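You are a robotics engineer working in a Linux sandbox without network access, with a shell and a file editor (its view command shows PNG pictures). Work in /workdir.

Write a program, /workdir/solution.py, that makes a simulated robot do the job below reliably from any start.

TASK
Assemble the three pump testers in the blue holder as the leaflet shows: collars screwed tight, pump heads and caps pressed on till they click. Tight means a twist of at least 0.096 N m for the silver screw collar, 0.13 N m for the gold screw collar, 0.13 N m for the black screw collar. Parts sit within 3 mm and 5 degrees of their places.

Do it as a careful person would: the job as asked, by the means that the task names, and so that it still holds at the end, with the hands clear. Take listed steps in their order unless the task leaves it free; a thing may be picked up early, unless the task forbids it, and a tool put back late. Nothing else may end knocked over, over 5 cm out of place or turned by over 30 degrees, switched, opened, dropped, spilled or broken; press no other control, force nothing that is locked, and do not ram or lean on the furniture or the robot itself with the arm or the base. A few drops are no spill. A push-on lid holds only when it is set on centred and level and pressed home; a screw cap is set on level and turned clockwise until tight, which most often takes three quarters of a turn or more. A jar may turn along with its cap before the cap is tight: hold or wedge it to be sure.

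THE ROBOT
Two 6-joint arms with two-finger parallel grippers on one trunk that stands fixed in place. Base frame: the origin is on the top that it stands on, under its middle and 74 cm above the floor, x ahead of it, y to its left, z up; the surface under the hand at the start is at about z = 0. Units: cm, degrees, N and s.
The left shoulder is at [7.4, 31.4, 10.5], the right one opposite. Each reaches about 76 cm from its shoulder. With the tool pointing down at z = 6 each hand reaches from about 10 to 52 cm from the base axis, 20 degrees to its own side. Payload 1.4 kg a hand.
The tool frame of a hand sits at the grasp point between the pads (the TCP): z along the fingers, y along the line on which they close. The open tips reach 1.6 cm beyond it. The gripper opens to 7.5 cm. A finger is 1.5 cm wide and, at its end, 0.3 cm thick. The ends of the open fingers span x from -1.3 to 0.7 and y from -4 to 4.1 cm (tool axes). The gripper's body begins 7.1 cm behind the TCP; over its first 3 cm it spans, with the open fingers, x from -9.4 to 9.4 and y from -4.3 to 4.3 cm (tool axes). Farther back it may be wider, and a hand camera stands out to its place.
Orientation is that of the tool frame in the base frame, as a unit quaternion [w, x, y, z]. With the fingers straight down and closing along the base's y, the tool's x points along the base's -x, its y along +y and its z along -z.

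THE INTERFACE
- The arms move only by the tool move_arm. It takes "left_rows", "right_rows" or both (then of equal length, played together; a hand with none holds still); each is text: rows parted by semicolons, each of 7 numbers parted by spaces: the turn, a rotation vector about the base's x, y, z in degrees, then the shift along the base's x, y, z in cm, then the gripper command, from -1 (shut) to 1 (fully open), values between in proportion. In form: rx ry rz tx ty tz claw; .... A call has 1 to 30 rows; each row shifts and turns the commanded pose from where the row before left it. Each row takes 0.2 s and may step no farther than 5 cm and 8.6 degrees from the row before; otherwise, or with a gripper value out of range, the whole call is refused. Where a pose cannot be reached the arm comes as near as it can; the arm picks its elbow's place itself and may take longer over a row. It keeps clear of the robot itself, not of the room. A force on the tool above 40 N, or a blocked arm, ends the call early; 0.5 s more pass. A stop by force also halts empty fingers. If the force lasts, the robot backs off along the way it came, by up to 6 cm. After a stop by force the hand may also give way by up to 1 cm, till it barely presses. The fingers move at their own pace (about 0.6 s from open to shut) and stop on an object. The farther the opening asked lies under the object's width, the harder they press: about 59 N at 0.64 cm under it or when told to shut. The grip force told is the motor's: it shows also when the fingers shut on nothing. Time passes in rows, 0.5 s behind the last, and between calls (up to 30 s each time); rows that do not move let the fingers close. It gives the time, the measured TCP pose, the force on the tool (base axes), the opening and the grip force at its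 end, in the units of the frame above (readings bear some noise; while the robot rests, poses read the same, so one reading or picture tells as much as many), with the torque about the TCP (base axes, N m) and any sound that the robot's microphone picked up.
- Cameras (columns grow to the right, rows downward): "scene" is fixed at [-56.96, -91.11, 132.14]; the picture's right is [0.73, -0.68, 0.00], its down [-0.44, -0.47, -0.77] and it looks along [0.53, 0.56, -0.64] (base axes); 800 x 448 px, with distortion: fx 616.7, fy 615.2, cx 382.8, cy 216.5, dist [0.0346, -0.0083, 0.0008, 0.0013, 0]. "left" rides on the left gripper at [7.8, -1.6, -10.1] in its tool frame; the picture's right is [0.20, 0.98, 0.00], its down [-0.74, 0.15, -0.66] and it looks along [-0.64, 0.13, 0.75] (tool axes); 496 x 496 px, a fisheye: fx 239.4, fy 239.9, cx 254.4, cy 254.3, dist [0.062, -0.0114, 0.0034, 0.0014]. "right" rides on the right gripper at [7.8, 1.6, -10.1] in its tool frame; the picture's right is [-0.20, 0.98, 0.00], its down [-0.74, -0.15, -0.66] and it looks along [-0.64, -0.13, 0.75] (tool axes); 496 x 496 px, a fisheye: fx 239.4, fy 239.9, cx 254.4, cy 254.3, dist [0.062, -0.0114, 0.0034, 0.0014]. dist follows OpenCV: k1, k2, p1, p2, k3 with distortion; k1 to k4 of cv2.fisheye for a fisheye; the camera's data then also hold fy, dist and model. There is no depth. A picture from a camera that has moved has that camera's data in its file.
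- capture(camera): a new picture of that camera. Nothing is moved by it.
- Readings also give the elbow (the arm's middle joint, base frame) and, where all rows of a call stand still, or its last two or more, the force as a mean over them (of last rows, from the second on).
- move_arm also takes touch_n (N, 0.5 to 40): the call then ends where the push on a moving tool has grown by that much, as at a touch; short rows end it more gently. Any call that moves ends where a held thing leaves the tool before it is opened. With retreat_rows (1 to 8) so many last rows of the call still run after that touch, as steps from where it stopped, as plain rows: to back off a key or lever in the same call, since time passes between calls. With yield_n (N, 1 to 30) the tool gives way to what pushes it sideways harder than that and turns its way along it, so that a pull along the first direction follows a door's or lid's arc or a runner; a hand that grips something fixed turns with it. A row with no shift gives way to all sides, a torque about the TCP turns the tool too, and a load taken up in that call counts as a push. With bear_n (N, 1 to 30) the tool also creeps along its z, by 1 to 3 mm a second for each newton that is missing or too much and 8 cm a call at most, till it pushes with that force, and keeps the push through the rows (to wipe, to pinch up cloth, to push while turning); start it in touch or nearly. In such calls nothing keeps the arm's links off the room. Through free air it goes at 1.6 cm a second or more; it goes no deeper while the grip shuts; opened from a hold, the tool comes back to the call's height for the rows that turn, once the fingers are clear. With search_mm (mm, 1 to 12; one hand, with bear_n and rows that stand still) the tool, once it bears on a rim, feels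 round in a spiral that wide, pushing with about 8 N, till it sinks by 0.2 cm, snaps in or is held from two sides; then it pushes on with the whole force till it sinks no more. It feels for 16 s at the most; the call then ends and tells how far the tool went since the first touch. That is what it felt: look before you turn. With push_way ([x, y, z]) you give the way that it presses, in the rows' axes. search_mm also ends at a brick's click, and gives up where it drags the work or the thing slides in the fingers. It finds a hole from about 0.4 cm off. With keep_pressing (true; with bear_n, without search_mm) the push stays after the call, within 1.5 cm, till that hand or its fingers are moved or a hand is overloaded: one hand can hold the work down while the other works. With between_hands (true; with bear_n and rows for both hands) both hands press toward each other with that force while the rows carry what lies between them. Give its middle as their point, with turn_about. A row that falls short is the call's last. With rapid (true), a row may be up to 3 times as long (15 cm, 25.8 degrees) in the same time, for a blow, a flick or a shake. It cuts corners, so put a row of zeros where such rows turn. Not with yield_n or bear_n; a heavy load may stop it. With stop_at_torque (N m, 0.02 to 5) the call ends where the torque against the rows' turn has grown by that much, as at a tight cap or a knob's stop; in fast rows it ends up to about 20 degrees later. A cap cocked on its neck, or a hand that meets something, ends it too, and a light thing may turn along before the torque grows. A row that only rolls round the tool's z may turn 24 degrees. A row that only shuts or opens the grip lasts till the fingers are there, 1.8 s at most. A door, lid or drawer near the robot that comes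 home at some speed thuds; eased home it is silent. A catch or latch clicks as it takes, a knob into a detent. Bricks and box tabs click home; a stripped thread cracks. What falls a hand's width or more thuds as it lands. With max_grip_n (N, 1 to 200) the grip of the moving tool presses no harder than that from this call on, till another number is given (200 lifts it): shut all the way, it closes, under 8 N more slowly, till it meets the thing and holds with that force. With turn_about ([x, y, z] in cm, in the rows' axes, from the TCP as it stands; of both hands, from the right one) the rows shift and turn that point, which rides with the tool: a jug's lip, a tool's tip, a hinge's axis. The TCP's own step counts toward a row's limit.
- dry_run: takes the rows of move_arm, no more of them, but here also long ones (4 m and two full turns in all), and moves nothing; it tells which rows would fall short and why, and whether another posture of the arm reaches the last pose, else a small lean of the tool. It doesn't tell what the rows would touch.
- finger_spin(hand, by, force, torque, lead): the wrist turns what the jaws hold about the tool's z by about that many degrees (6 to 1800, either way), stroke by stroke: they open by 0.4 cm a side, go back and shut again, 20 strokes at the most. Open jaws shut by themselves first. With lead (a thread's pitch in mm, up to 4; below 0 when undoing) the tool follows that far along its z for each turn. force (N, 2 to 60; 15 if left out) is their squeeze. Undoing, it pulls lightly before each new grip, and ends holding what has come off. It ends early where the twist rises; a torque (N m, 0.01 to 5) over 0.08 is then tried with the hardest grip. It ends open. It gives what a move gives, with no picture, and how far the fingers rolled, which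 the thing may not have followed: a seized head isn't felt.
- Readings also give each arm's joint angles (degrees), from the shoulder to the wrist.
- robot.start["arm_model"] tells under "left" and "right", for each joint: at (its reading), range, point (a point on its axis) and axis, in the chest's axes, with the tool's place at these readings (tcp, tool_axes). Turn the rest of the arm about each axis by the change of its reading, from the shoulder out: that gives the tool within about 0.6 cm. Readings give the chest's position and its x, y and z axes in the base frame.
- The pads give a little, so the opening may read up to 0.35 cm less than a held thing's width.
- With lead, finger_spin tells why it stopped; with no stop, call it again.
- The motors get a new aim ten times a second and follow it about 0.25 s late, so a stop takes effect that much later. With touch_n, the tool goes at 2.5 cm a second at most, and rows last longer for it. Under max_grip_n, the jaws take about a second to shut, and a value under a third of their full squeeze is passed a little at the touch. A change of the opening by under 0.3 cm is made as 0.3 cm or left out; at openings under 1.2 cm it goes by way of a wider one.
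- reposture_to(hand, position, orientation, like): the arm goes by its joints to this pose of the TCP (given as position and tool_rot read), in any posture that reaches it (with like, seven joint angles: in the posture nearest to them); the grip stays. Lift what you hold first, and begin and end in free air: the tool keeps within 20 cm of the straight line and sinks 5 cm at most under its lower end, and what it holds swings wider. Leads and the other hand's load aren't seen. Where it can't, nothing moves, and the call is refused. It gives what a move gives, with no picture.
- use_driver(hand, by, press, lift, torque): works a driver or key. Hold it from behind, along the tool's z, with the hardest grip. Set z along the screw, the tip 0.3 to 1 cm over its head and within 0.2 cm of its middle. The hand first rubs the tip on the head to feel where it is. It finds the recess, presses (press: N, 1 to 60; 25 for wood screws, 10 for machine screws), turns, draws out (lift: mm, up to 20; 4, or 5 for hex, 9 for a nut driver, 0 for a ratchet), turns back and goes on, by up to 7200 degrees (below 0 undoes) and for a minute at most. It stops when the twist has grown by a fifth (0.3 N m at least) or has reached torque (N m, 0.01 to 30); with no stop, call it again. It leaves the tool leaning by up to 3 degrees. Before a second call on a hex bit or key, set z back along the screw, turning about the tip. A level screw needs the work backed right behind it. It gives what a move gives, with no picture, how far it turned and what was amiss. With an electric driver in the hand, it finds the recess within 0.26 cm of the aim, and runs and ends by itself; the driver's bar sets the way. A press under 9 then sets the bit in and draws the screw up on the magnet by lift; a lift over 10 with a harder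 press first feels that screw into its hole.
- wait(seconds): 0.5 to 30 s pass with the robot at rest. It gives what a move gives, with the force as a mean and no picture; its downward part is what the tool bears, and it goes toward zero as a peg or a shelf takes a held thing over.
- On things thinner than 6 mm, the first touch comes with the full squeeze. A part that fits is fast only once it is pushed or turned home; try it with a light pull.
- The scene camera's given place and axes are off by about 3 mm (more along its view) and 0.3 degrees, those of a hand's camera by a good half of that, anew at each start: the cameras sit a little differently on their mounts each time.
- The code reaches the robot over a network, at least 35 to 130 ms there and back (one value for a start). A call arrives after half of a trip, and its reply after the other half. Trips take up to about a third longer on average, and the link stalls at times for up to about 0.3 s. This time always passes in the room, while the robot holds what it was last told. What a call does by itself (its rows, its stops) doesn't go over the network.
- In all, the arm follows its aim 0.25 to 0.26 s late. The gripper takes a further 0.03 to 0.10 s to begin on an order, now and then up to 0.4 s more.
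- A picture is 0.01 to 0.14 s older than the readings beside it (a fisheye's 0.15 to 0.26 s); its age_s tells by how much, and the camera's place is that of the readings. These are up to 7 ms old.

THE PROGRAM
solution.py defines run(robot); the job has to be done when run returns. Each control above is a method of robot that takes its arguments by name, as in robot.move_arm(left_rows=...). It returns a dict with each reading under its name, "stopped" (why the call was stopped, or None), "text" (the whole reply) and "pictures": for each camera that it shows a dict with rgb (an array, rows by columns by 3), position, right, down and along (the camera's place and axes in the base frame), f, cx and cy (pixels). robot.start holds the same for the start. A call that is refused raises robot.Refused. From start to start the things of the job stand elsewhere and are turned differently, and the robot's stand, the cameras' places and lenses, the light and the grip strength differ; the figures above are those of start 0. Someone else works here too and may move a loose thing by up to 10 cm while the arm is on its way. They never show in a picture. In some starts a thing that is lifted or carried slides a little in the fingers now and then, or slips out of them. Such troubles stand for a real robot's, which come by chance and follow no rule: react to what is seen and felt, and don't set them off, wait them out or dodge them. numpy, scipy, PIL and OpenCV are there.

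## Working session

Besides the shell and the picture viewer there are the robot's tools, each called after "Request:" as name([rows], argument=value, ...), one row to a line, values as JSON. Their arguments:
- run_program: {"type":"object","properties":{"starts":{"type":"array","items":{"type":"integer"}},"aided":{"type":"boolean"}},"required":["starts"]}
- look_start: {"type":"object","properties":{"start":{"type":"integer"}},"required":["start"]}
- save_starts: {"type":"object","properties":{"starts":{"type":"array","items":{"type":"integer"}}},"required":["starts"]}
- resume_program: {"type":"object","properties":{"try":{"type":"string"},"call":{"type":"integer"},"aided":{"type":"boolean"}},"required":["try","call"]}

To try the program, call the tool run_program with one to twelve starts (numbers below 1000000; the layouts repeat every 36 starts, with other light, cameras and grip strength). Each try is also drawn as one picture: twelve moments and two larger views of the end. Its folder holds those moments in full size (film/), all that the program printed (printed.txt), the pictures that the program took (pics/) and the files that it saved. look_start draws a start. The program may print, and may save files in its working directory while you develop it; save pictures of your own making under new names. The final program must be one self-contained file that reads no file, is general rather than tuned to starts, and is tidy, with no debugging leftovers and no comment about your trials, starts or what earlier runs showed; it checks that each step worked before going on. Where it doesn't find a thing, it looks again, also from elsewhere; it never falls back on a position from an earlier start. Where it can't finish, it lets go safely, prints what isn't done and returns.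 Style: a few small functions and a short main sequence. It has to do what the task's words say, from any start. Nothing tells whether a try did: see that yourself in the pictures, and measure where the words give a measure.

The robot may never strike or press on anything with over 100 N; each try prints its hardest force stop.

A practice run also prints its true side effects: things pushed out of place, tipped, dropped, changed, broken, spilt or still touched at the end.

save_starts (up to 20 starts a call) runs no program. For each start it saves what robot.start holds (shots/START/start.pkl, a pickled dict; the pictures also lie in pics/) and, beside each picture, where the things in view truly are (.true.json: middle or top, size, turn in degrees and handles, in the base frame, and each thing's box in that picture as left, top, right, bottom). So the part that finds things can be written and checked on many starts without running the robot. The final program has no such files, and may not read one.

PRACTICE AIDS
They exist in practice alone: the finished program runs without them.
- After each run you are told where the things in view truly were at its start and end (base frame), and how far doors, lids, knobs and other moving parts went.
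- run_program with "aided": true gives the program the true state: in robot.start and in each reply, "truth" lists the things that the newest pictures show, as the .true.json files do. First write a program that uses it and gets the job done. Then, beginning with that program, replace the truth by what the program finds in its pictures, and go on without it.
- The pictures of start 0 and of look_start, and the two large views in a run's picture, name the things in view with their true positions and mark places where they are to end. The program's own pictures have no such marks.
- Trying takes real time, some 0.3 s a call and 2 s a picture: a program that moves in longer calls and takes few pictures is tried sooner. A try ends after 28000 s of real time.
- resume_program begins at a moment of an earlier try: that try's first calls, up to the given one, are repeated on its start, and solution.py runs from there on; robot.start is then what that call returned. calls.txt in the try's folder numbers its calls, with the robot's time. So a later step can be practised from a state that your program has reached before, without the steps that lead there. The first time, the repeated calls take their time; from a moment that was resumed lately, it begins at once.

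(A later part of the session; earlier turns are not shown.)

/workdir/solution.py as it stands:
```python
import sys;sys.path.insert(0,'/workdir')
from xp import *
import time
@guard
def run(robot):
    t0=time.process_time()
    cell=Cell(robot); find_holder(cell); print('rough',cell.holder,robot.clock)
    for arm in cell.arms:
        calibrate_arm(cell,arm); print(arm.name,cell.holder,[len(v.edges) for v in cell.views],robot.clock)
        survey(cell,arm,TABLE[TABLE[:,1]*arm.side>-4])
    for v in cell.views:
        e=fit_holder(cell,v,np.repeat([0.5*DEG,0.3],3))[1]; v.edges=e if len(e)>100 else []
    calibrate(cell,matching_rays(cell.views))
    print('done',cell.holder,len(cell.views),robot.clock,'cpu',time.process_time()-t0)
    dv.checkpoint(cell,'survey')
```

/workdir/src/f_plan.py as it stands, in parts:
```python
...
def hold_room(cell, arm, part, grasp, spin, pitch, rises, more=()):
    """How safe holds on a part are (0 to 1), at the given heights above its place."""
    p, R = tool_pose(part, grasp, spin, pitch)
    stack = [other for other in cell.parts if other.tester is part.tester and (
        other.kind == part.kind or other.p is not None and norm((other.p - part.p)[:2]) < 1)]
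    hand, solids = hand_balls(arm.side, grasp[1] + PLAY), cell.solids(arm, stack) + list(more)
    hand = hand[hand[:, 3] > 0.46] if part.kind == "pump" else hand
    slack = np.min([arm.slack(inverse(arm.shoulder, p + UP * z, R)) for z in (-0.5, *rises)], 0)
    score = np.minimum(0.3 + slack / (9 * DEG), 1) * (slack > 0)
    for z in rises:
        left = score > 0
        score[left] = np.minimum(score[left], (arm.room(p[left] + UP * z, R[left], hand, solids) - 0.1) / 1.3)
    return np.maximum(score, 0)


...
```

```bash
cd /workdir; sed -i 's/hand, solids) - 0.1) \/ 1.3)/hand, solids) + 0.25) \/ 1.65)/' src/f_plan.py; cat runs/011_start8/solution.py; cut -c1-210 runs/011_start8/printed.txt | head -70; cat runs/012_start8/solution.py | tail -32
```

```text
import sys;sys.path.insert(0,'/workdir')
from xp import *
@guard
def run(robot):
    cell=dv.restore('/workdir/runs/010_start8/ck_collars_on.pkl',robot)['cell']; cell.shots=[]
    part=cell.parts[8]; part.p=vec(31.6,-10.5,10.5); arm=cell.arms[1]
    sc=hold_scores(cell,part,(part.p,part.R),3)[:,:,2]; print(sc)
    ok=np.flatnonzero(sc[1]>0.3); print(SPINS[ok]/DEG)
    hi=SPINS[ok].max(); lo=SPINS[ok].min()
    mid=(hi+lo)/2; hi=mid+45*DEG
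    p,R=tool_pose(part,(part.p,part.R),hi,0); axis=part.p+UP*1.3; arm.tip=GRIP.copy()
    arm.opening=part.hold_width+1.2
    arm.travel(p+UP*4,R,cell.solids(arm)); arm.settle(p+UP*4,R); arm.line(p+UP*.3,R); arm.settle(p,R); snap(cell,arm,'at',part)
    for stroke in range(6):
        arm.grip(0,20); show(arm,'gripped',p,R)
        for a in range(0,90,15):
            arc(arm,axis,p,R,-a*DEG,-(a+15)*DEG,3,pace=2.5)
            P,Q=arm.pose(); print(stroke,a+15,'tip',P+Q@GRIP-axis,'yawlag',log(Q@(turn(2,-(a+15)*DEG)@R).T)/DEG,'lag',(arm.aim-arm.motors)/DEG,'F',arm.force,'M',arm.moment,arm.width,flush=True)
        snap(cell,arm,'turned',part)
        arm.grip(part.hold_width+1.0)
        z=robot.truth[aid.name(part)]['foot_top_z'][0]; dz=z-part.p[2]; part.p[2]=z; p=p+UP*dz; axis=axis+UP*dz
        arc(arm,axis,p,R,-90*DEG,0,0,pace=2.5); arm.settle(p,R)
        dv.checkpoint(cell,f'stroke{stroke}',p=p,R=R,axis=axis)
[[-0.   -0.   -0.   -0.   -0.   -0.   -0.   -0.   -0.   -0.   -0.   -0.   -0.   -0.   -0.   -0.   -0.   -0.   -0.   -0.   -0.   -0.   -0.   -0.  ]
 [-0.   -0.   -0.   -0.   -0.   -0.   -0.    0.88  0.88  0.88  0.85  0.8   0.75  0.71  0.69  0.69  0.71  0.74  0.79  0.84  0.88  0.88  0.88 -0.  ]]
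[105. 120. 135. 150. 165. 180. 195. 210. 225. 240. 255. 270. 285. 300. 315. 330.]
   snap at 513 [31.6, -10.5, 11.4] -29.0 0 [10.5, 12.3] 
gripped [514] p [ 31.67 -10.45  12.94] err [0.07 0.05 0.24] rot [ 0.46 -0.66 -0.18] aim-m [0.15 0.04 0.53] F [ 0.8  0.  -0.2] M [0.02 0.03 0.  ] w 2.87 16.4
0 15 tip [ 0.11 -0.03  0.14] yawlag [-0.08 -0.29  0.47] lag [-0.07  1.09  0.21 -0.02 -0.35  0.97] F [-3.5 -3.4  0.5] M [0.07 0.   0.11] 2.83
0 30 tip [ 0.13 -0.01  0.12] yawlag [-0.29 -0.36  0.37] lag [-0.17  0.92  0.38 -0.29 -0.38  0.75] F [ 1.1 -0.7  2.5] M [-0.01  0.04  0.09] 2.83
0 45 tip [0.14 0.   0.11] yawlag [-0.18 -0.67  0.34] lag [-0.23  0.69  0.77 -0.42 -0.32  0.64] F [2.3 0.6 5.1] M [-0.08  0.11  0.12] 2.83
0 60 tip [ 0.14 -0.02  0.12] yawlag [-0.14 -0.76  0.21] lag [-0.19  0.35  1.32 -0.73 -0.15  0.55] F [2.9 2.9 6.8] M [ 0.01 -0.04  0.13] 2.83
0 75 tip [ 0.13 -0.03  0.09] yawlag [-0.42 -0.9   0.51] lag [-0.38  0.31  1.33 -0.78 -0.29  0.65] F [2.1 1.6 5.6] M [ 0.01 -0.03  0.09] 2.83
0 90 tip [ 0.17 -0.06  0.06] yawlag [-0.32 -0.86  0.12] lag [-0.2   0.34  1.25 -0.63 -0.02  0.43] F [-0.6 -0.6  4.5] M [-0.02 -0.05  0.06] 2.83
   snap turned 522 [31.6, -10.5, 11.3] -117.0 0 [10.4, 12.2] 
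CHECKPOINT stroke0 call 529 clock 607.3
gripped [530] p [ 31.52 -10.46  12.51] err [-0.08  0.04 -0.09] rot [-0.11 -0.25  0.09] aim-m [-0.11 -0.18  0.32] F [3.3 1.7 1.5] M [-0.02  0.04 -0.03] w 2.94 16.9
1 15 tip [-0.03 -0.05 -0.19] yawlag [-0.31  0.27  0.39] lag [-0.06  0.95 -0.11  0.14 -0.23  0.9 ] F [-2.8 -3.5  0. ] M [0.06 0.   0.06] 2.94
1 30 tip [-0.03  0.01 -0.18] yawlag [-0.61  0.02  0.47] lag [-0.35  0.86  0.01 -0.07 -0.48  0.67] F [-1.2 -1.7  1.6] M [0.06 0.1  0.08] 2.94
1 45 tip [-0.06 -0.02 -0.19] yawlag [-0.49 -0.1   0.46] lag [-0.33  0.36  0.11 -0.33 -0.3   0.67] F [-0.3 -0.5  1.2] M [0.   0.11 0.09] 2.94
1 60 tip [-0.01  0.02 -0.16] yawlag [-0.37 -0.24  0.26] lag [-0.31 -0.35  0.58 -0.65 -0.12  0.47] F [3.2 1.8 4. ] M [0.   0.1  0.09] 2.94
1 75 tip [ 0.04 -0.   -0.17] yawlag [-0.56 -0.15  0.35] lag [-0.29 -0.6   0.88 -0.9  -0.06  0.57] F [ 1.3 -0.1  0.8] M [0.02 0.06 0.08] 2.94
1 90 tip [ 0.12 -0.03 -0.2 ] yawlag [-0.51 -0.07  0.29] lag [-0.14 -0.73  1.   -0.88  0.17  0.66] F [3.9 2.1 2. ] M [-0.05 -0.02  0.06] 2.94
   snap turned 538 [31.6, -10.5, 11.2] 154.0 0 [10.3, 12.2] 
CHECKPOINT stroke1 call 542 clock 623.7
gripped [543] p [ 31.62 -10.49  12.48] err [ 0.02  0.01 -0.02] rot [-0.13 -0.22 -0.1 ] aim-m [-0.16 -0.21  0.3 ] F [3.2 1.6 0.1] M [-0.04  0.08 -0.03] w 2.83 16.6
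2 15 tip [-0.03 -0.05 -0.14] yawlag [-0.13 -0.09  0.57] lag [-0.2   1.34 -0.49  0.5  -0.34  1.06] F [-2.6 -3.   1.5] M [-0.07  0.12  0.05] 2.83
2 30 tip [ 0.03  0.07 -0.12] yawlag [-0.45  0.    0.19] lag [-0.33  0.77  0.24 -0.12 -0.36  0.53] F [0.4 0.1 2.9] M [-0.03  0.05  0.08] 2.83
2 45 tip [ 0.01 -0.   -0.12] yawlag [-0.45  0.    0.25] lag [-0.29  0.14  0.61 -0.58 -0.2   0.63] F [1.8 0.8 4.1] M [-0.07  0.04  0.09] 2.83
2 60 tip [ 0.   0.  -0.1] yawlag [-0.37 -0.6   0.23] lag [-0.45 -0.12  0.65 -0.48 -0.34  0.43] F [ 0.8 -1.   2.6] M [0.05 0.06 0.1 ] 2.83
2 75 tip [ 0.05 -0.01 -0.11] yawlag [-0.5  -0.36  0.48] lag [-0.39 -0.46  1.06 -0.84 -0.14  0.73] F [3.6 2.3 3.7] M [-0.02  0.02  0.1 ] 2.83
2 90 tip [ 0.07 -0.01 -0.12] yawlag [-0.64 -0.17  0.26] lag [-0.37 -0.7   1.33 -1.04 -0.    0.52] F [2.5 1.  2.8] M [ 0.   -0.01  0.05] 2.83
   snap turned 551 [31.5, -10.5, 11.2] 65.0 0 [10.2, 12.1] 
CHECKPOINT stroke2 call 555 clock 640.0
gripped [556] p [ 31.75 -10.37  12.56] err [0.15 0.13 0.06] rot [ 0.11 -0.33  0.39] aim-m [ 0.03  0.03 -0.17] F [ 0.4 -0.4  0.1] M [ 0.01 -0.06 -0.08] w 2.97 16.8
3 15 tip [ 0.02  0.07 -0.02] yawlag [ 0.02 -0.65  0.02] lag [-0.42  1.56 -0.36  0.76 -0.61  0.38] F [-1.7 -2.4  1.1] M [0.   0.12 0.08] 2.97
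3 30 tip [ 0.09  0.06 -0.04] yawlag [-0.21 -0.46  0.16] lag [-0.36  1.17  0.06  0.25 -0.48  0.56] F [-0.7 -0.7  1.4] M [0.03 0.   0.09] 2.97
3 45 tip [ 0.16  0.   -0.05] yawlag [-0.32 -0.5   0.43] lag [-0.32  0.42  0.48 -0.28 -0.42  0.86] F [-1.4 -0.8  0.1] M [-0.06  0.08  0.09] 2.97
3 60 tip [ 0.21 -0.01 -0.01] yawlag [-0.4  -0.71  0.14] lag [-0.31 -0.26  0.93 -0.71 -0.43  0.56] F [1.3 1.2 1.8] M [-0.02  0.03  0.07] 2.97
3 75 tip [ 0.18 -0.04 -0.02] yawlag [-0.42 -0.68  0.15] lag [-0.31 -0.19  0.85 -0.75 -0.26  0.56] F [-0.4  0.4  1.7] M [ 0.01 -0.02  0.03] 2.97
3 90 tip [ 0.21 -0.06 -0.01] yawlag [-0.72 -0.49  0.28] lag [-0.34 -0.56  1.33 -1.12 -0.24  0.66] F [2.8 2.8 2.8] M [-0.09 -0.05  0.09] 2.97
   snap turned 564 [31.6, -10.5, 11.1] -24.0 0 [10.2, 12.0] 
CHECKPOINT stroke3 call 568 clock 656.6
gripped [569] p [ 31.68 -10.39  12.54] err [0.08 0.11 0.14] rot [ 0.07 -0.41 -0.28] aim-m [ 0.08 -0.2  -0.05] F [-0.2  0.7 -0.4] M [-0.02  0.   -0.02] w 2.83 16.2
4 15 tip [0.11 0.05 0.05] yawlag [ 0.04 -0.27  0.08] lag [-0.36  1.17  0.29  0.21 -0.4   0.69] F [-3.4 -3.   1.9] M [-0.03 -0.01  0.01] 2.83
4 30 tip [0.2  0.05 0.02] yawlag [-0.09 -0.42  0.18] lag [-0.38  1.06  0.37  0.08 -0.42  0.76] F [-2.7 -1.7  1.3] M [-0.01  0.03  0.06] 2.83
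4 45 tip [0.22 0.02 0.05] yawlag [-0.02 -0.68  0.07] lag [-0.36  0.59  0.54 -0.19 -0.35  0.66] F [-0.7 -0.8  1.5] M [-0.12  0.04  0.02] 2.83
4 60 tip [0.26 0.02 0.08] yawlag [-0.3  -0.68 -0.16] lag [-0.41 -0.34  1.23 -0.89 -0.39  0.37] F [3.4 1.8 4.3] M [-0.12  0.    0.06] 2.83
4 75 tip [ 0.24 -0.07  0.06] yawlag [-0.36 -0.64  0.1 ] lag [-0.36 -0.28  1.14 -0.95 -0.24  0.67] F [2.9 1.9 4.8] M [-0.14  0.01  0.06] 2.83
4 90 tip [ 0.24 -0.16  0.06] yawlag [-0.36 -0.82 -0.2 ] lag [-0.27  0.02  0.81 -0.71 -0.18  0.45] F [3.1 2.7 5.5] M [-0.23  0.03  0.04] 2.83
   snap turned 577 [31.6, -10.6, 11.0] -114.0 1 [10.1, 12.0] 
CHECKPOINT stroke4 call 584 clock 676.1
gripped [585] p [ 31.65 -10.46  12.03] err [ 0.05  0.04 -0.27] rot [-0.57  0.1  -0.38] aim-m [ 0.05 -0.27 -0.23] F [ 0.5 -0.4  1. ] M [-0.02  0.02  0.02] w 2.94 16.8
5 15 tip [ 0.04 -0.02 -0.3 ] yawlag [-0.33  0.17 -0.28] lag [-0.47  0.67 -0.19  0.12 -0.37  0.45] F [-3.2 -2.8  0.2] M [ 0.03 -0.03  0.04] 2.94
5 30 tip [ 0.08  0.01 -0.32] yawlag [-0.33  0.15 -0.52] lag [-0.43  0.56 -0.11  0.01 -0.23  0.22] F [ 0.3 -0.4  1.3] M [-0.07  0.09  0.12] 2.94
5 45 tip [ 0.09 -0.   -0.28] yawlag [-0.35 -0.17 -0.29] lag [-0.54  0.18  0.11 -0.13 -0.29  0.33] F [2.4 1.5 1.2] M [-0.03  0.14  0.09] 2.94
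5 60 tip [ 0.13 -0.01 -0.28] yawlag [-0.3  -0.03 -0.27] lag [-0.45 -0.61  0.71 -0.52  0.    0.43] F [3.5 2.1 1.2] M [0.   0.08 0.07] 2.94
5 75 tip [ 0.22  0.   -0.3 ] yawlag [-0.36 -0.1  -0.16] lag [-0.44 -0.78  0.91 -0.53  0.07  0.53] F [3.8 3.5 3.5] M [0.01 0.04 0.06] 2.94
5 90 tip [ 0.18 -0.05 -0.28] yawlag [-0.48 -0.29 -0.3 ] lag [-0.51 -0.51  0.64 -0.36  0.01  0.31] F [4.3 1.7 0.2] M [0.   0.   0.08] 2.94
   snap turned 593 [31.6, -10.5, 11.0] 157.0 0 [10.0, 11.9] 
CHECKPOINT stroke5 call 596 clock 692.1
import sys;sys.path.insert(0,'/workdir')
from xp import *
@guard
def run(robot):
    d=dv.restore('/workdir/runs/011_start8/ck_stroke5.pkl',robot); cell=d['cell']; cell.shots=[]
    part=cell.parts[8]; arm=cell.arms[1]; p,R,axis=d['p'],d['R'],d['axis']
    tight=0
    for stroke in range(6,14):
        f=(12,12,20,35,60)[tight] if tight else 12
        arm.grip(0,f); show(arm,f'gripped {f}',p,R); a=0; was=False
        while a<90:
            s=3 if (was or tight) else 6
            arc(arm,axis,p,R,-a*DEG,-(a+s)*DEG,2,pace=2.5); a+=s
            P,Q=arm.pose(); lag=log(Q@(turn(2,-a*DEG)@R).T)[2]/DEG
            print(stroke,a,'z %.2f yawlag %.2f lag6 %.2f Mz %.2f'%((P+Q@GRIP-axis)[2],lag,(arm.aim-arm.motors)[5]/DEG,arm.moment[2]),arm.width,flush=True)
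            was=was or lag>1.0
            if tight and a>=24: break
        tight+=was
        snap(cell,arm,'turned',part)
        arm.grip(part.hold_width+1.0)
        z=robot.truth[aid.name(part)]['foot_top_z'][0]; dz=z-part.p[2]; part.p[2]=z; p=p+UP*dz; axis=axis+UP*dz
        arc(arm,axis,p,R,-a*DEG,0,0,pace=2.5); arm.settle(p,R)
        dv.checkpoint(cell,f'stroke{stroke}',p=p,R=R,axis=axis)
        if tight==5: break
```

```bash
cd /workdir; wc -l src/*; cat src/a_base.py src/b_arm.py
```

```text
  299 src/a_base.py
  234 src/b_arm.py
  335 src/c_cell.py
  148 src/d_parts.py
  203 src/e_sight.py
  122 src/f_plan.py
 1341 total
"""Assemble the three pump testers in the blue holder, step by step as the leaflet shows.

Both arms first calibrate themselves by looking at the holder. The loose parts are found with
the hand cameras, looked at again just before each grasp, and checked after each step.
Units: cm, radians, N. Joint angles follow the right arm's sign convention for both arms.
"""
from dataclasses import dataclass, field
from itertools import combinations, islice, product

import cv2
import numpy as np
from scipy.ndimage import maximum_filter
from scipy.optimize import linear_sum_assignment
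from scipy.sparse.csgraph import dijkstra
from scipy.spatial.transform import Rotation

DEG = np.pi / 180
UP = np.array([0.0, 0.0, 1.0])
RANDOM = np.random.default_rng(0)


class Trouble(Exception):
    """A step did not work out."""


# ---------------------------------------------------------------- geometry

def turn(axis, angle):
    """Rotation matrices about the coordinate axis 0, 1 or 2."""
    angle = np.asarray(angle, float)
    i, j = (axis + 1) % 3, (axis + 2) % 3
    R = np.zeros(angle.shape + (3, 3))
    R[..., axis, axis] = 1
    R[..., i, i] = R[..., j, j] = np.cos(angle)
    R[..., j, i], R[..., i, j] = np.sin(angle), -np.sin(angle)
    return R


def exp(vector):
    return Rotation.from_rotvec(vector).as_matrix()


def log(R):
    return Rotation.from_matrix(R).as_rotvec()


def wrap(angle):
    return (angle + np.pi) % (2 * np.pi) - np.pi


def norm(v):
    return np.linalg.norm(v, axis=-1)


def unit(v):
    return v / np.maximum(norm(v), 1e-12)[..., None]


def vec(*values):
    return np.array(values, float)


def grid(*axes):
    return np.array(list(product(*axes)), float)


def solve(residual, x, sigma, centre=None, robust=None, rounds=4):
    """Gauss-Newton with a Gaussian prior and Cauchy weights; gives x and its information."""
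    centre = x if centre is None else centre
    for _ in range(rounds):
        r = residual(x)
        J = np.array([(residual(x + step) - r) * 1e3 for step in np.diag(sigma) * 1e-3]).T
        weight = 1 / (1 + (r / robust) ** 2) if robust else np.ones(len(r))
        H = (J.T * weight) @ J + np.eye(len(x))
        x = x - sigma * np.linalg.solve(H, J.T @ (weight * r) + (x - centre) / sigma)
    return x, H / np.outer(sigma, sigma)


# ---------------------------------------------------------------- kinematics

SIDE = {"left": 1, "right": -1}
DOWN = np.diag([-1.0, 1.0, -1.0])
LOWEST = vec(-140, -80, 12, -85, 22, -118) * DEG
HIGHEST = vec(140, 110, 168, 88, 158, 118) * DEG
UPPER_ARM, FOREARM, WRIST, TOOL = 26.4, vec(24.5, 0, 6), 7.4, vec(4.4, 0, 16.626)


def links(shoulder, q):
    """Origins and axes of the six links; the last are those of the tool."""
    q1, q2, q3, q4, q5, q6 = np.moveaxis(q, -1, 0)
    R1 = turn(2, q1)
    R2, R3, R4 = (R1 @ turn(1, a) for a in (q2, q2 + q3 - np.pi / 2, q2 + q3 + q4 - np.pi))
    R5 = R4 @ turn(0, np.pi / 2 - q5)
    R6 = R5 @ DOWN @ turn(2, q6)
    steps = [np.broadcast_to(shoulder, R1.shape[:-1]), R1 @ vec(2, 0, 0),
             R2 @ UP * UPPER_ARM, R3 @ FOREARM, -R4 @ UP * WRIST, R6 @ TOOL]
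    return np.cumsum(steps, axis=0), [R1, R2, R3, R4, R5, R6]


def forward(shoulder, q):
    P, R = links(shoulder, q)
    return P[5], R[5]


def inverse(shoulder, p, R):
    """Joint angles for tool poses; NaN where the arm is too short."""
    w = p - R @ TOOL - shoulder
    q1 = np.arctan2(w[..., 1], w[..., 0])
    local = turn(2, -q1) @ R
    pitch = np.arctan2(-local[..., 0, 2], -local[..., 2, 2])
    q5 = np.arccos(np.clip(local[..., 1, 2], -1, 1))
    rest = DOWN @ turn(0, q5 - np.pi / 2) @ turn(1, -pitch) @ local
    out = np.hypot(w[..., 0], w[..., 1]) - 2 + WRIST * np.sin(pitch)
    up = w[..., 2] + WRIST * np.cos(pitch)
    a, b = UPPER_ARM, norm(FOREARM)
    with np.errstate(invalid="ignore"):
        bend = np.arccos((out ** 2 + up ** 2 - a * a - b * b) / (2 * a * b))
    q2 = np.arctan2(out, up) - np.arctan2(b * np.sin(bend), a + b * np.cos(bend))
    q3 = bend + np.arctan2(FOREARM[2], FOREARM[0])
    q6 = np.arctan2(rest[..., 1, 0], rest[..., 0, 0])
    return np.stack([q1, q2, q3, pitch + np.pi - q2 - q3, q5, q6], -1)


def jacobian(q, point=np.zeros(3)):
    """How a point of the tool shifts, and how the tool turns, with each joint."""
    P, R = links(np.zeros(3), q)
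    axes = np.array([UP, R[1][:, 1], R[1][:, 1], R[1][:, 1], -R[3][:, 0], R[5][:, 2]])
    return np.vstack([np.cross(axes, P[5] + R[5] @ point - P[[0, 1, 2, 3, 4, 4]]).T, axes.T])


def gravity(q):
    """Rough torques of the arm's weight on its four middle joints (N m)."""
    P, R = links(np.zeros(3), q)
    masses = [(1.5, (P[1] + P[2]) / 2), (1.0, (P[2] + P[3]) / 2), (0.8, P[4] + R[3] @ vec(3, 0, 1)),
              (0.55, P[4] + R[5] @ vec(0.5, 0, 7))]
    axes = [R[0][..., 1]] * 3 + [-R[3][..., 0]]
    moments = [sum(0.098 * m * (at - P[j + 1]) for m, at in masses[j:]) for j in range(4)]
    return np.stack([(np.cross(UP, moment) * axis).sum(-1) for moment, axis in zip(moments, axes)], -1)


def attitude(yaw, tilt):
    """Tool axes with the fingers closing level, tilted from straight down toward `yaw`."""
    return turn(2, yaw) @ turn(1, -np.asarray(tilt)) @ DOWN


def yaw_tilt(R):
    yaw = np.arctan2(-R[0, 1], R[1, 1])
    return yaw, np.arctan2(R[:2, 2] @ vec(np.cos(yaw), np.sin(yaw)), -R[2, 2])


# ---------------------------------------------------------------- collision model

FINGER = np.array([(x, y, z, r) for z, y, r, xs in (
    (1.35, 0.15, 0.27, (-0.35, 0.4)), (0.5, 0.25, 0.45, (-0.9, 0.3)), (-0.6, 0.3, 0.5, (-1.7, -0.7, 0.3)),
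    (-2, 0.6, 0.8, (-2.5, -1.3, 0)), (-3.7, 0.9, 1.15, (-3.6, -1.9, -0.2)),
    (-5.7, 1.2, 1.6, (-5.4, -3, -0.5)), (-6.9, 1.2, 1.4, (-8,))) for x in xs])
PALM = np.array([(x, y, -8.4, 2.2) for x in (-7.4, -4.4, -1.2) for y in (-2.6, 0, 2.6)]
                + [(-4.4, 0, z, 3.2) for z in (-12, -15.5)])
BOOM = np.array([(1.5, -0.7, -12.6, 1.2), (5, -1.2, -12.5, 1.2), (8.4, -1.6, -10.8, 1.7), (10.3, -1.6, -12.3, 2.1)])
LIMBS = {1: [(0, 0, z, 4.6) for z in (9, 15, 21, 26.4)], 2: [(x, 0, 6, 4.2) for x in (4, 10, 16, 21)],
         3: [(0, 0, 0, 4.5), (3.5, 0, -2.5, 3.5), (4.5, 0, -7.4, 3.5), (7.3, 0, -7.4, 3.6)]}


def hand_balls(side, opening):
    finger = FINGER + vec(0, opening / 2, 0, 0)
    return np.vstack([BOOM * vec(1, side, 1, 1), finger, finger * vec(1, -1, 1, 1), PALM])


def arm_balls(shoulder, q, hand):
    """Centres (n, balls, 3) and radii of the balls that cover the limbs and then the hand."""
    P, R = links(shoulder, q)
    sets = [(k, np.array(balls)) for k, balls in LIMBS.items()] + [(5, hand)]
    centres = [P[k][:, None] + balls[:, :3] @ R[k].transpose(0, 2, 1) for k, balls in sets]
    return np.concatenate(centres, 1), np.concatenate([balls[:, 3] for _, balls in sets])


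@dataclass
class Solid:
    """A box whose upright edges are rounded by `radius`; with no width it is a cylinder."""
    centre: np.ndarray
    half: np.ndarray
    radius: float = 0.0
    R: np.ndarray = field(default_factory=lambda: np.eye(3))

    def distance(self, points):
        d = np.abs((points - self.centre) @ self.R) - self.half
        flat = np.hypot(np.maximum(d[..., 0], 0), np.maximum(d[..., 1], 0)) - self.radius
        return np.hypot(np.maximum(flat, 0), np.maximum(d[..., 2], 0))

    def moved(self, p, R):
        return Solid(p + R @ self.centre, self.half, self.radius, R @ self.R)


def box(low, high):
    return Solid(np.add(low, high) / 2, np.subtract(high, low) / 2)


def post(x, y, radius, top, foot=0.0):
    return Solid(vec(x, y, (foot + top) / 2), vec(0, 0, (top - foot) / 2), radius)


def clearance(shoulder, q, hand, solids):
    """How far the arm stays from the solids, the table and itself, at each posture."""
    centres, radii = arm_balls(shoulder, q, hand)
    limbs = sum(map(len, LIMBS.values()))
    free = ((centres[..., 2] - radii) * np.where(radii < 0.5, 5, 1.4)).min(1)
    column = post(*shoulder[:2], 5, 14)
    free = np.minimum(free, (column.distance(centres[:, limbs:]) - radii[limbs:]).min(1))
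    between = norm(centres[:, limbs + 2:, None][:, ::2] - centres[:, None, :8])
    free = np.minimum(free, 1 + 2 * (between - radii[limbs + 2::2, None] - radii[:8]).min((1, 2)))
    low, high = centres.min((0, 1)) - 8, centres.max((0, 1)) + 8
    for solid in solids:
        if norm(solid.centre - np.clip(solid.centre, low, high)) < norm(solid.half) + solid.radius:
            free = np.minimum(free, (solid.distance(centres) - radii).min(1))
    return free


ROBOT_SOLIDS = [post(0, 0, 5.3, 11), Solid(vec(-7.5, 0, 33), vec(0, 0, 25), 4, turn(1, -0.32)),
                box((2.4, 20, 0), (9.6, 40, 0.5)), box((2.4, -40, 0), (9.6, -20, 0.5))]


# ---------------------------------------------------------------- cameras

class View:
    """A hand camera's picture with its fisheye lens and the pose (R, t) from which it was taken."""

    def __init__(self, picture):
        self.rgb = np.asarray(picture["rgb"], np.float32)
        self.R = np.array([picture[key] for key in ("right", "down", "along")]).T
        self.t = np.array(picture["position"], float)
        self.focal, self.middle = vec(picture["f"], picture["fy"]), vec(picture["cx"], picture["cy"])
        self.bend, self.field, self.wood = [*picture["dist"][3::-1], 1], None, None

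    def lens(self, X):
        """Pixels of points in the camera's own frame."""
        r = np.hypot(X[..., 0], X[..., 1]) + 1e-9
        angle = np.arctan2(r, X[..., 2])
        return X[..., :2] * (angle * np.polyval(self.bend, angle * angle) / r)[..., None] * self.focal + self.middle

    def project(self, points):
        return self.lens((points - self.t) @ self.R)

    def rays(self, pixels):
        """Directions of pixels in the camera's own frame."""
        flat = (pixels - self.middle) / self.focal
        angle = bent = norm(flat)
        for _ in range(10):
            angle = bent / np.polyval(self.bend, angle * angle)
        return np.concatenate([unit(flat) * np.sin(angle)[..., None], np.cos(angle)[..., None]], -1)


def sample(image, pixels):
    """Values of an image at pixels of any shape; zero outside."""
    flat = pixels.reshape(-1, 2).astype(np.float32)
    padded = np.resize(flat, (len(flat) // 1024 + 1, 1024, 2))
    values = cv2.remap(image, padded, None, cv2.INTER_LINEAR)
    return values.reshape(-1, *image.shape[2:])[:len(flat)].reshape(*pixels.shape[:-1], *image.shape[2:])


def blueness(rgb):
    return (rgb[..., 2] - rgb[..., 0]) / (rgb[..., 2] + rgb[..., 0] + 12)


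def outline(corners, counts, inward=1):
    """Edge marks round a flat polygon: rows of (point, direction along, direction to the inside)."""
    corners = np.array(corners, float)
    normal = unit(np.cross(corners[1] - corners[0], corners[2] - corners[1]))
    marks = []
    for a, b, n in zip(corners, np.roll(corners, -1, 0), counts):
        along = unit(b - a)
        marks += [(a + (b - a) * (i + 1) / (n + 1), along, inward * np.cross(normal, along)) for i in range(n)]
    return np.array(marks)


def rectangle(x0, x1, y0, y1, z):
    return [(x0, y0, z), (x1, y0, z), (x1, y1, z), (x0, y1, z)]


def edge_normals(view, marks):
    """Pixels of edge marks (in the camera's frame) and the image normals that point inside."""
    at = view.lens(marks[:, 0])
    along, inside = (view.lens(marks[:, 0] + 0.01 * marks[:, i]) - at for i in (1, 2))
    normal = unit(along[:, ::-1] * vec(-1, 1))
    return at, normal * np.where((normal * inside).sum(1) < 0, -1, 1)[:, None]


def profiles(image, at, normal, reach):
    """Image values along the normals, in quarter pixels from -reach - 2 to reach + 2."""
    steps = np.arange(-reach - 2, reach + 2.01, 0.25)
    line = at[:, None] + steps[:, None] * normal[:, None]
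    return np.mean([sample(image, line + k * (normal[:, ::-1] * vec(-1, 1))[:, None]) for k in (-0.8, 0, 0.8)], 0)


def steepest(strength, reach):
    """Place (pixels along the normal) and height of the peak of each row of edge strengths."""
    k = np.clip(strength.argmax(1), 1, strength.shape[1] - 2)
    a, b, c = (strength[np.arange(len(k)), k + i] for i in (-1, 0, 1))
    offset = (k + np.clip(0.5 * (a - c) / (a - 2 * b + c - 1e-6), -1, 1)) / 4 - reach
    return offset, np.where(np.abs(offset) < reach - 0.3, b, 0)


# ---------------------------------------------------------------- one arm

# A calibration holds the joints' zero and scale errors, their sag per N m, the turn and the
# shift of the camera on its mount, and the shift of the shoulder.
CALIBRATION_MEAN = np.r_[np.zeros(12), vec(0.05, 0.2, 0.2, 0.6) * DEG, np.zeros(9)]
CALIBRATION_SIGMA = np.r_[[2.5 * DEG] * 6, 0.002, 0.008, [0.004] * 3, 0.002, vec(0.05, 0.15, 0.3, 0.4) * DEG,
                          [0.2 * DEG] * 3, [0.16] * 3, 0.8, 0.4, 0.5]
FULL_OPENING = 7.5
STIFFNESS = vec(80, 80, 80, 10, 10, 10)  # N m per radian
LEVERS = vec(36, 34, 30, 20, 20, 13)  # about how many cm the hand moves per radian
FRICTION = vec(0.35, 0.45, 0.58, 0.6, 0.35, 0.42) * DEG  # how far friction keeps a joint from its aim


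class Arm:
    """Moves one arm through true tool poses, which its calibration links to the motors' angles."""

    def __init__(self, robot, name):
        self.robot, self.name, self.side = robot, name, SIDE[name]
        self.nominal, self.calibration = vec(6, 30 * self.side, 10.5), CALIBRATION_MEAN.copy()
        self.opening, self.load = FULL_OPENING, np.zeros((0, 4))
        self.bias, self.friction, self.doubt = np.zeros(6), FRICTION.copy(), np.ones(6)
        self.tip, self.upright = np.zeros(3), None
        self.read(robot.start)
        self.aim = self.motors.copy()
        p, R = forward(self.nominal, self.motors)
        lens = View(robot.start["pictures"][name])
        self.mount = R.T @ (lens.t - p), R.T @ lens.R

    def read(self, reply):
        """Takes a reply's readings; the tool's pose refines the coarsely rounded joint angles."""
        self.reply, self.width = reply, reply[self.name + "_width"]
        self.force = np.array(reply[self.name + "_contact_force"])
        self.moment = np.array(reply[self.name + "_moment"])
        q = np.delete(reply[self.name + "_joint angles"], 2) * DEG
        if self.side > 0:
            q = q * vec(-1, 1, 1, 1, -1, -1) + vec(0, 0, 0, 0, np.pi, 0)
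        J = jacobian(q)[:3]
        miss = reply[self.name + "_position"] - forward(self.nominal, q)[0]
        self.motors = q + J.T @ np.linalg.solve(J @ J.T + 400 * np.eye(3), miss)

    @property
    def shoulder(self):
        return self.nominal + self.calibration[22:]

    @staticmethod
    def error(q, calibration):
        sag = gravity(q) * calibration[12:16]
        return calibration[:6] + (q - (LOWEST + HIGHEST) / 2) * calibration[6:12] + sag @ np.eye(6)[1:5]

    def joints(self):
        return self.motors + self.error(self.motors, self.calibration)

    def pose(self):
        return forward(self.shoulder, self.joints())

    def to_motors(self, q):
        return q - self.error(q - self.error(q, self.calibration), self.calibration)

    def camera_mount(self, calibration=None):
        calibration = self.calibration if calibration is None else calibration
        return self.mount[0] + calibration[19:22], self.mount[1] @ exp(calibration[16:19])

    def camera(self, motors, calibration):
        p, R = forward(self.nominal + calibration[22:], motors + self.error(motors, calibration))
        t, M = self.camera_mount(calibration)
        return R @ M, p + R @ t

    def look(self):
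        self.read(self.robot.wait(seconds=0.5))
        view = View(self.robot.capture(camera=self.name)["pictures"][self.name])
        view.arm, view.motors, view.width, view.edges = self, self.motors, self.width, []
        view.R, view.t = self.camera(self.motors, self.calibration)
        return view

    def hand(self, opening=None, load=None):
        opening = max(self.opening, self.width) if opening is None else opening
        return np.vstack([hand_balls(self.side, opening), self.load if load is None else load])

    def room(self, p, R, hand, solids):
        """Clearance at tool poses; negative where they are out of reach."""
        q = inverse(self.shoulder, p, R)
        slack = self.slack(q)
        free = np.full(len(q), -1.0)
        if (slack > 0).any():
            free[slack > 0] = clearance(self.shoulder, q[slack > 0], hand, solids)
        return free

    def slack(self, q):
        """How far postures stay from the joints' ends and from the stretched elbow (radians)."""
        motors = self.to_motors(q)
        slack = np.minimum(motors - LOWEST, HIGHEST - motors).min(-1)
        return np.nan_to_num(np.minimum(slack, motors[..., 2] - 32 * DEG), nan=-1) - 1.5 * DEG

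    def send(self, aims, **options):
        """Plays motor aims as rows; tells whether the arm was stopped."""
        p, R = forward(self.nominal, np.vstack([self.aim, aims]))
        steps = np.c_[log(R[1:] @ R[:-1].transpose(0, 2, 1)) / DEG, np.diff(p, axis=0)]
        claw = np.clip(2 * self.opening / FULL_OPENING - 1, -1, 1)
        rows = [" ".join(f"{v:.4f}" for v in (*step, claw)) for step in steps]
        for i in range(0, len(rows), 30):
            self.read(self.robot.move_arm(**{self.name + "_rows": ";".join(rows[i:i + 30])}, **options))
            if self.reply["stopped"] or "out of reach" in self.reply["text"]:
                self.aim = self.motors.copy()
                return True
        self.aim = np.array(aims[-1])
        return False

    def play(self, aims, pace=3.5, rest=1, **options):
        """Runs through motor aims in rows no longer than `pace` cm, then rests."""
        path = np.vstack([self.aim, aims])
        p, R = forward(self.shoulder, path)
        turns = norm(log(R[1:] @ R[:-1].transpose(0, 2, 1))) / DEG
        effort = np.maximum(norm(np.diff(p, axis=0)) / pace, turns / min(7.5, 3 * pace))
        along = np.r_[0, np.cumsum(effort + 1e-9)]
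        marks = np.linspace(0, along[-1], int(np.ceil(along[-1])) + 1)[1:]
        rows = np.array([np.interp(marks, along, joint) for joint in path.T]).T
        return self.send(np.vstack([rows] + [path[-1]] * rest), **options)

    def swing(self, q):
        """Goes to motor angles by a straight line in the joints."""
        return self.play(np.linspace(self.aim, q, 40)[1:])

    def leading(self, goal):
        """Motor aims that lie beyond the goals by as much as friction holds each joint back."""
        move = goal - self.motors
        way = np.sign(move) * (np.abs(move) > 0.025 * DEG)
        return goal + self.bias + way * self.friction, way

    def bearing(self, q, force, twist=0.0):
        """How far the aims have to lie off for the tip to press down and to twist clockwise."""
        return jacobian(q, self.tip).T @ vec(0, 0, -force / 100, 0, 0, -twist) / STIFFNESS

    def line(self, p, R, pace=1.5, force=0.0, **options):
        """Moves the tool straight to a true pose, pressing down with a force."""
        p0, R0 = self.pose()
        s = np.linspace(0, 1, 13)[:, None]
        q = self.to_motors(inverse(self.shoulder, p0 + s * (p - p0), exp(s * log(R @ R0.T)) @ R0))
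        if np.isnan(q).any():
            raise Trouble("a straight move leaves the arm's reach")
        aims = q + self.leading(q[-1])[0] - q[-1] + [self.bearing(posture, force) for posture in q]
        self.doubt[:] = np.minimum(self.doubt + norm(p - p0) / 8, 1)
        return self.play(np.clip(aims, LOWEST, HIGHEST), pace, **options)

    def shift(self, offset, pace=1.5, **options):
        p, R = self.pose()
        return self.line(p + offset, R, pace, **options)

    def miss(self, p, R):
        """The shift of the tip and the turn that are lacking to a pose of the tool."""
        p0, R0 = self.pose()
        return np.r_[p + R @ self.tip - p0 - R0 @ self.tip, log(R @ R0.T)]

    def step(self, p, R, free=True):
        """A short, exact move of the tip; in free air it learns the joints' friction."""
        J, miss, before = jacobian(self.joints(), self.tip), self.miss(p, R), self.motors
        move = np.linalg.solve(J, miss)
        move[3:] *= np.abs(move[3:]) > 0.25 * DEG
        move[:3] = np.linalg.solve(J[:3, :3], miss[:3] - J[:3, 3:] @ move[3:])
        aim, way = self.leading(before + move)
        self.play([np.clip(aim, LOWEST, HIGHEST)], pace=0.7, rest=0)
        if free:
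            surprise = (self.aim - self.motors - self.bias - way * self.friction) * (way != 0)
            share = 0.35 + 0.65 * self.doubt
            self.bias += share * surprise
            self.friction = np.clip(self.friction + (1 - share) * way * surprise, 0.3 * FRICTION, 2.5 * FRICTION)
            self.doubt *= (self.motors - before) * way < 0.04 * DEG
        return self.miss(p, R)[:3]

    def settle(self, p, R, within=0.05, tries=5):
        """In free air, brings the tip onto its place against the joints' friction."""
        for _ in range(tries):
            miss = self.miss(p, R)
            if norm(miss[:3]) < within and norm(miss[3:]) < 0.6 * DEG:
                break
            self.step(p, R)

    def grip(self, opening, force=None):
        """Sets the opening; shutting is done with a limit on the force."""
        self.opening = opening
        self.send([self.aim] * (4 if force else 2), **({"max_grip_n": force} if force else {}))

    def waypoints(self, ends):
        """Postures above two postures and, at random, above the way between them."""
        share = np.r_[[0, 1] * 3, RANDOM.uniform(0, 1, 400)][:, None]
        p, R = forward(self.shoulder, ends[0] + share * (ends[1] - ends[0]))
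        p[:6, 2] += (3, 3, 6, 6, 10, 10)
        p[6:] += np.c_[RANDOM.normal(0, 7, (400, 2)), RANDOM.uniform(0, 1, 400) * np.maximum(32 - p[6:, 2], 3)]
        R[6:] = turn(2, RANDOM.normal(0, 0.4, 400)) @ R[6:]
        q = inverse(self.shoulder, p, R)
        q = q[np.isfinite(q).all(1)]
        return np.clip(q, LOWEST + 8 * DEG, HIGHEST - 8 * DEG)

    def route(self, goal, solids, margin):
        """True postures along a free way to a posture, from a lazily checked road map; or None."""
        ends, hand = np.array([self.joints(), goal]), self.hand()
        at_ends = clearance(self.shoulder, ends, hand, solids)

        def free(q):
            need = np.min([at_ends[e] - 0.3 + 0.25 * norm((q - ends[e]) * LEVERS) for e in (0, 1)], 0)
            level = True if self.upright is None else forward(self.shoulder, q)[1][:, 2] @ self.upright > 0.9
            return level & (clearance(self.shoulder, q, hand, solids) >= np.clip(need, 0, margin))

        nodes = self.waypoints(ends)
        nodes = np.vstack([ends, nodes[free(nodes)][:80]])
        length, legs = norm((nodes[:, None] - nodes) * LEVERS), {}
        for _ in range(300):
            before = dijkstra(length + 4 * (length > 0), indices=1, return_predecessors=True)[1]
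            if before[0] < 0:
                return None
            way = [0]
            while way[-1] != 1:
                way.append(before[way[-1]])
            for i, j in zip(way, way[1:]):
                if (i, j) not in legs:
                    steps = np.linspace(nodes[i], nodes[j], int(length[i, j] / 1.2) + 3)[1:]
                    if not free(steps[:-1]).all():
                        length[i, j] = length[j, i] = 0
                        break
                    legs[i, j] = steps
            else:
                return np.vstack([legs[leg] for leg in zip(way, way[1:])])
        return None

    def travel(self, p, R, solids):
        for margin in (2.2, 1.3, 0.7):
            path = self.route(inverse(self.shoulder, p, R), solids, margin)
            if path is not None:
                self.doubt[:] = 1
                if self.play(np.clip(self.to_motors(path) + self.bias, LOWEST, HIGHEST), 3.5 if margin > 2 else 2):
                    raise Trouble(f"the {self.name} arm was stopped on its way: {self.reply['stopped']}")
                return
        raise Trouble(f"no free way for the {self.name} arm")
```

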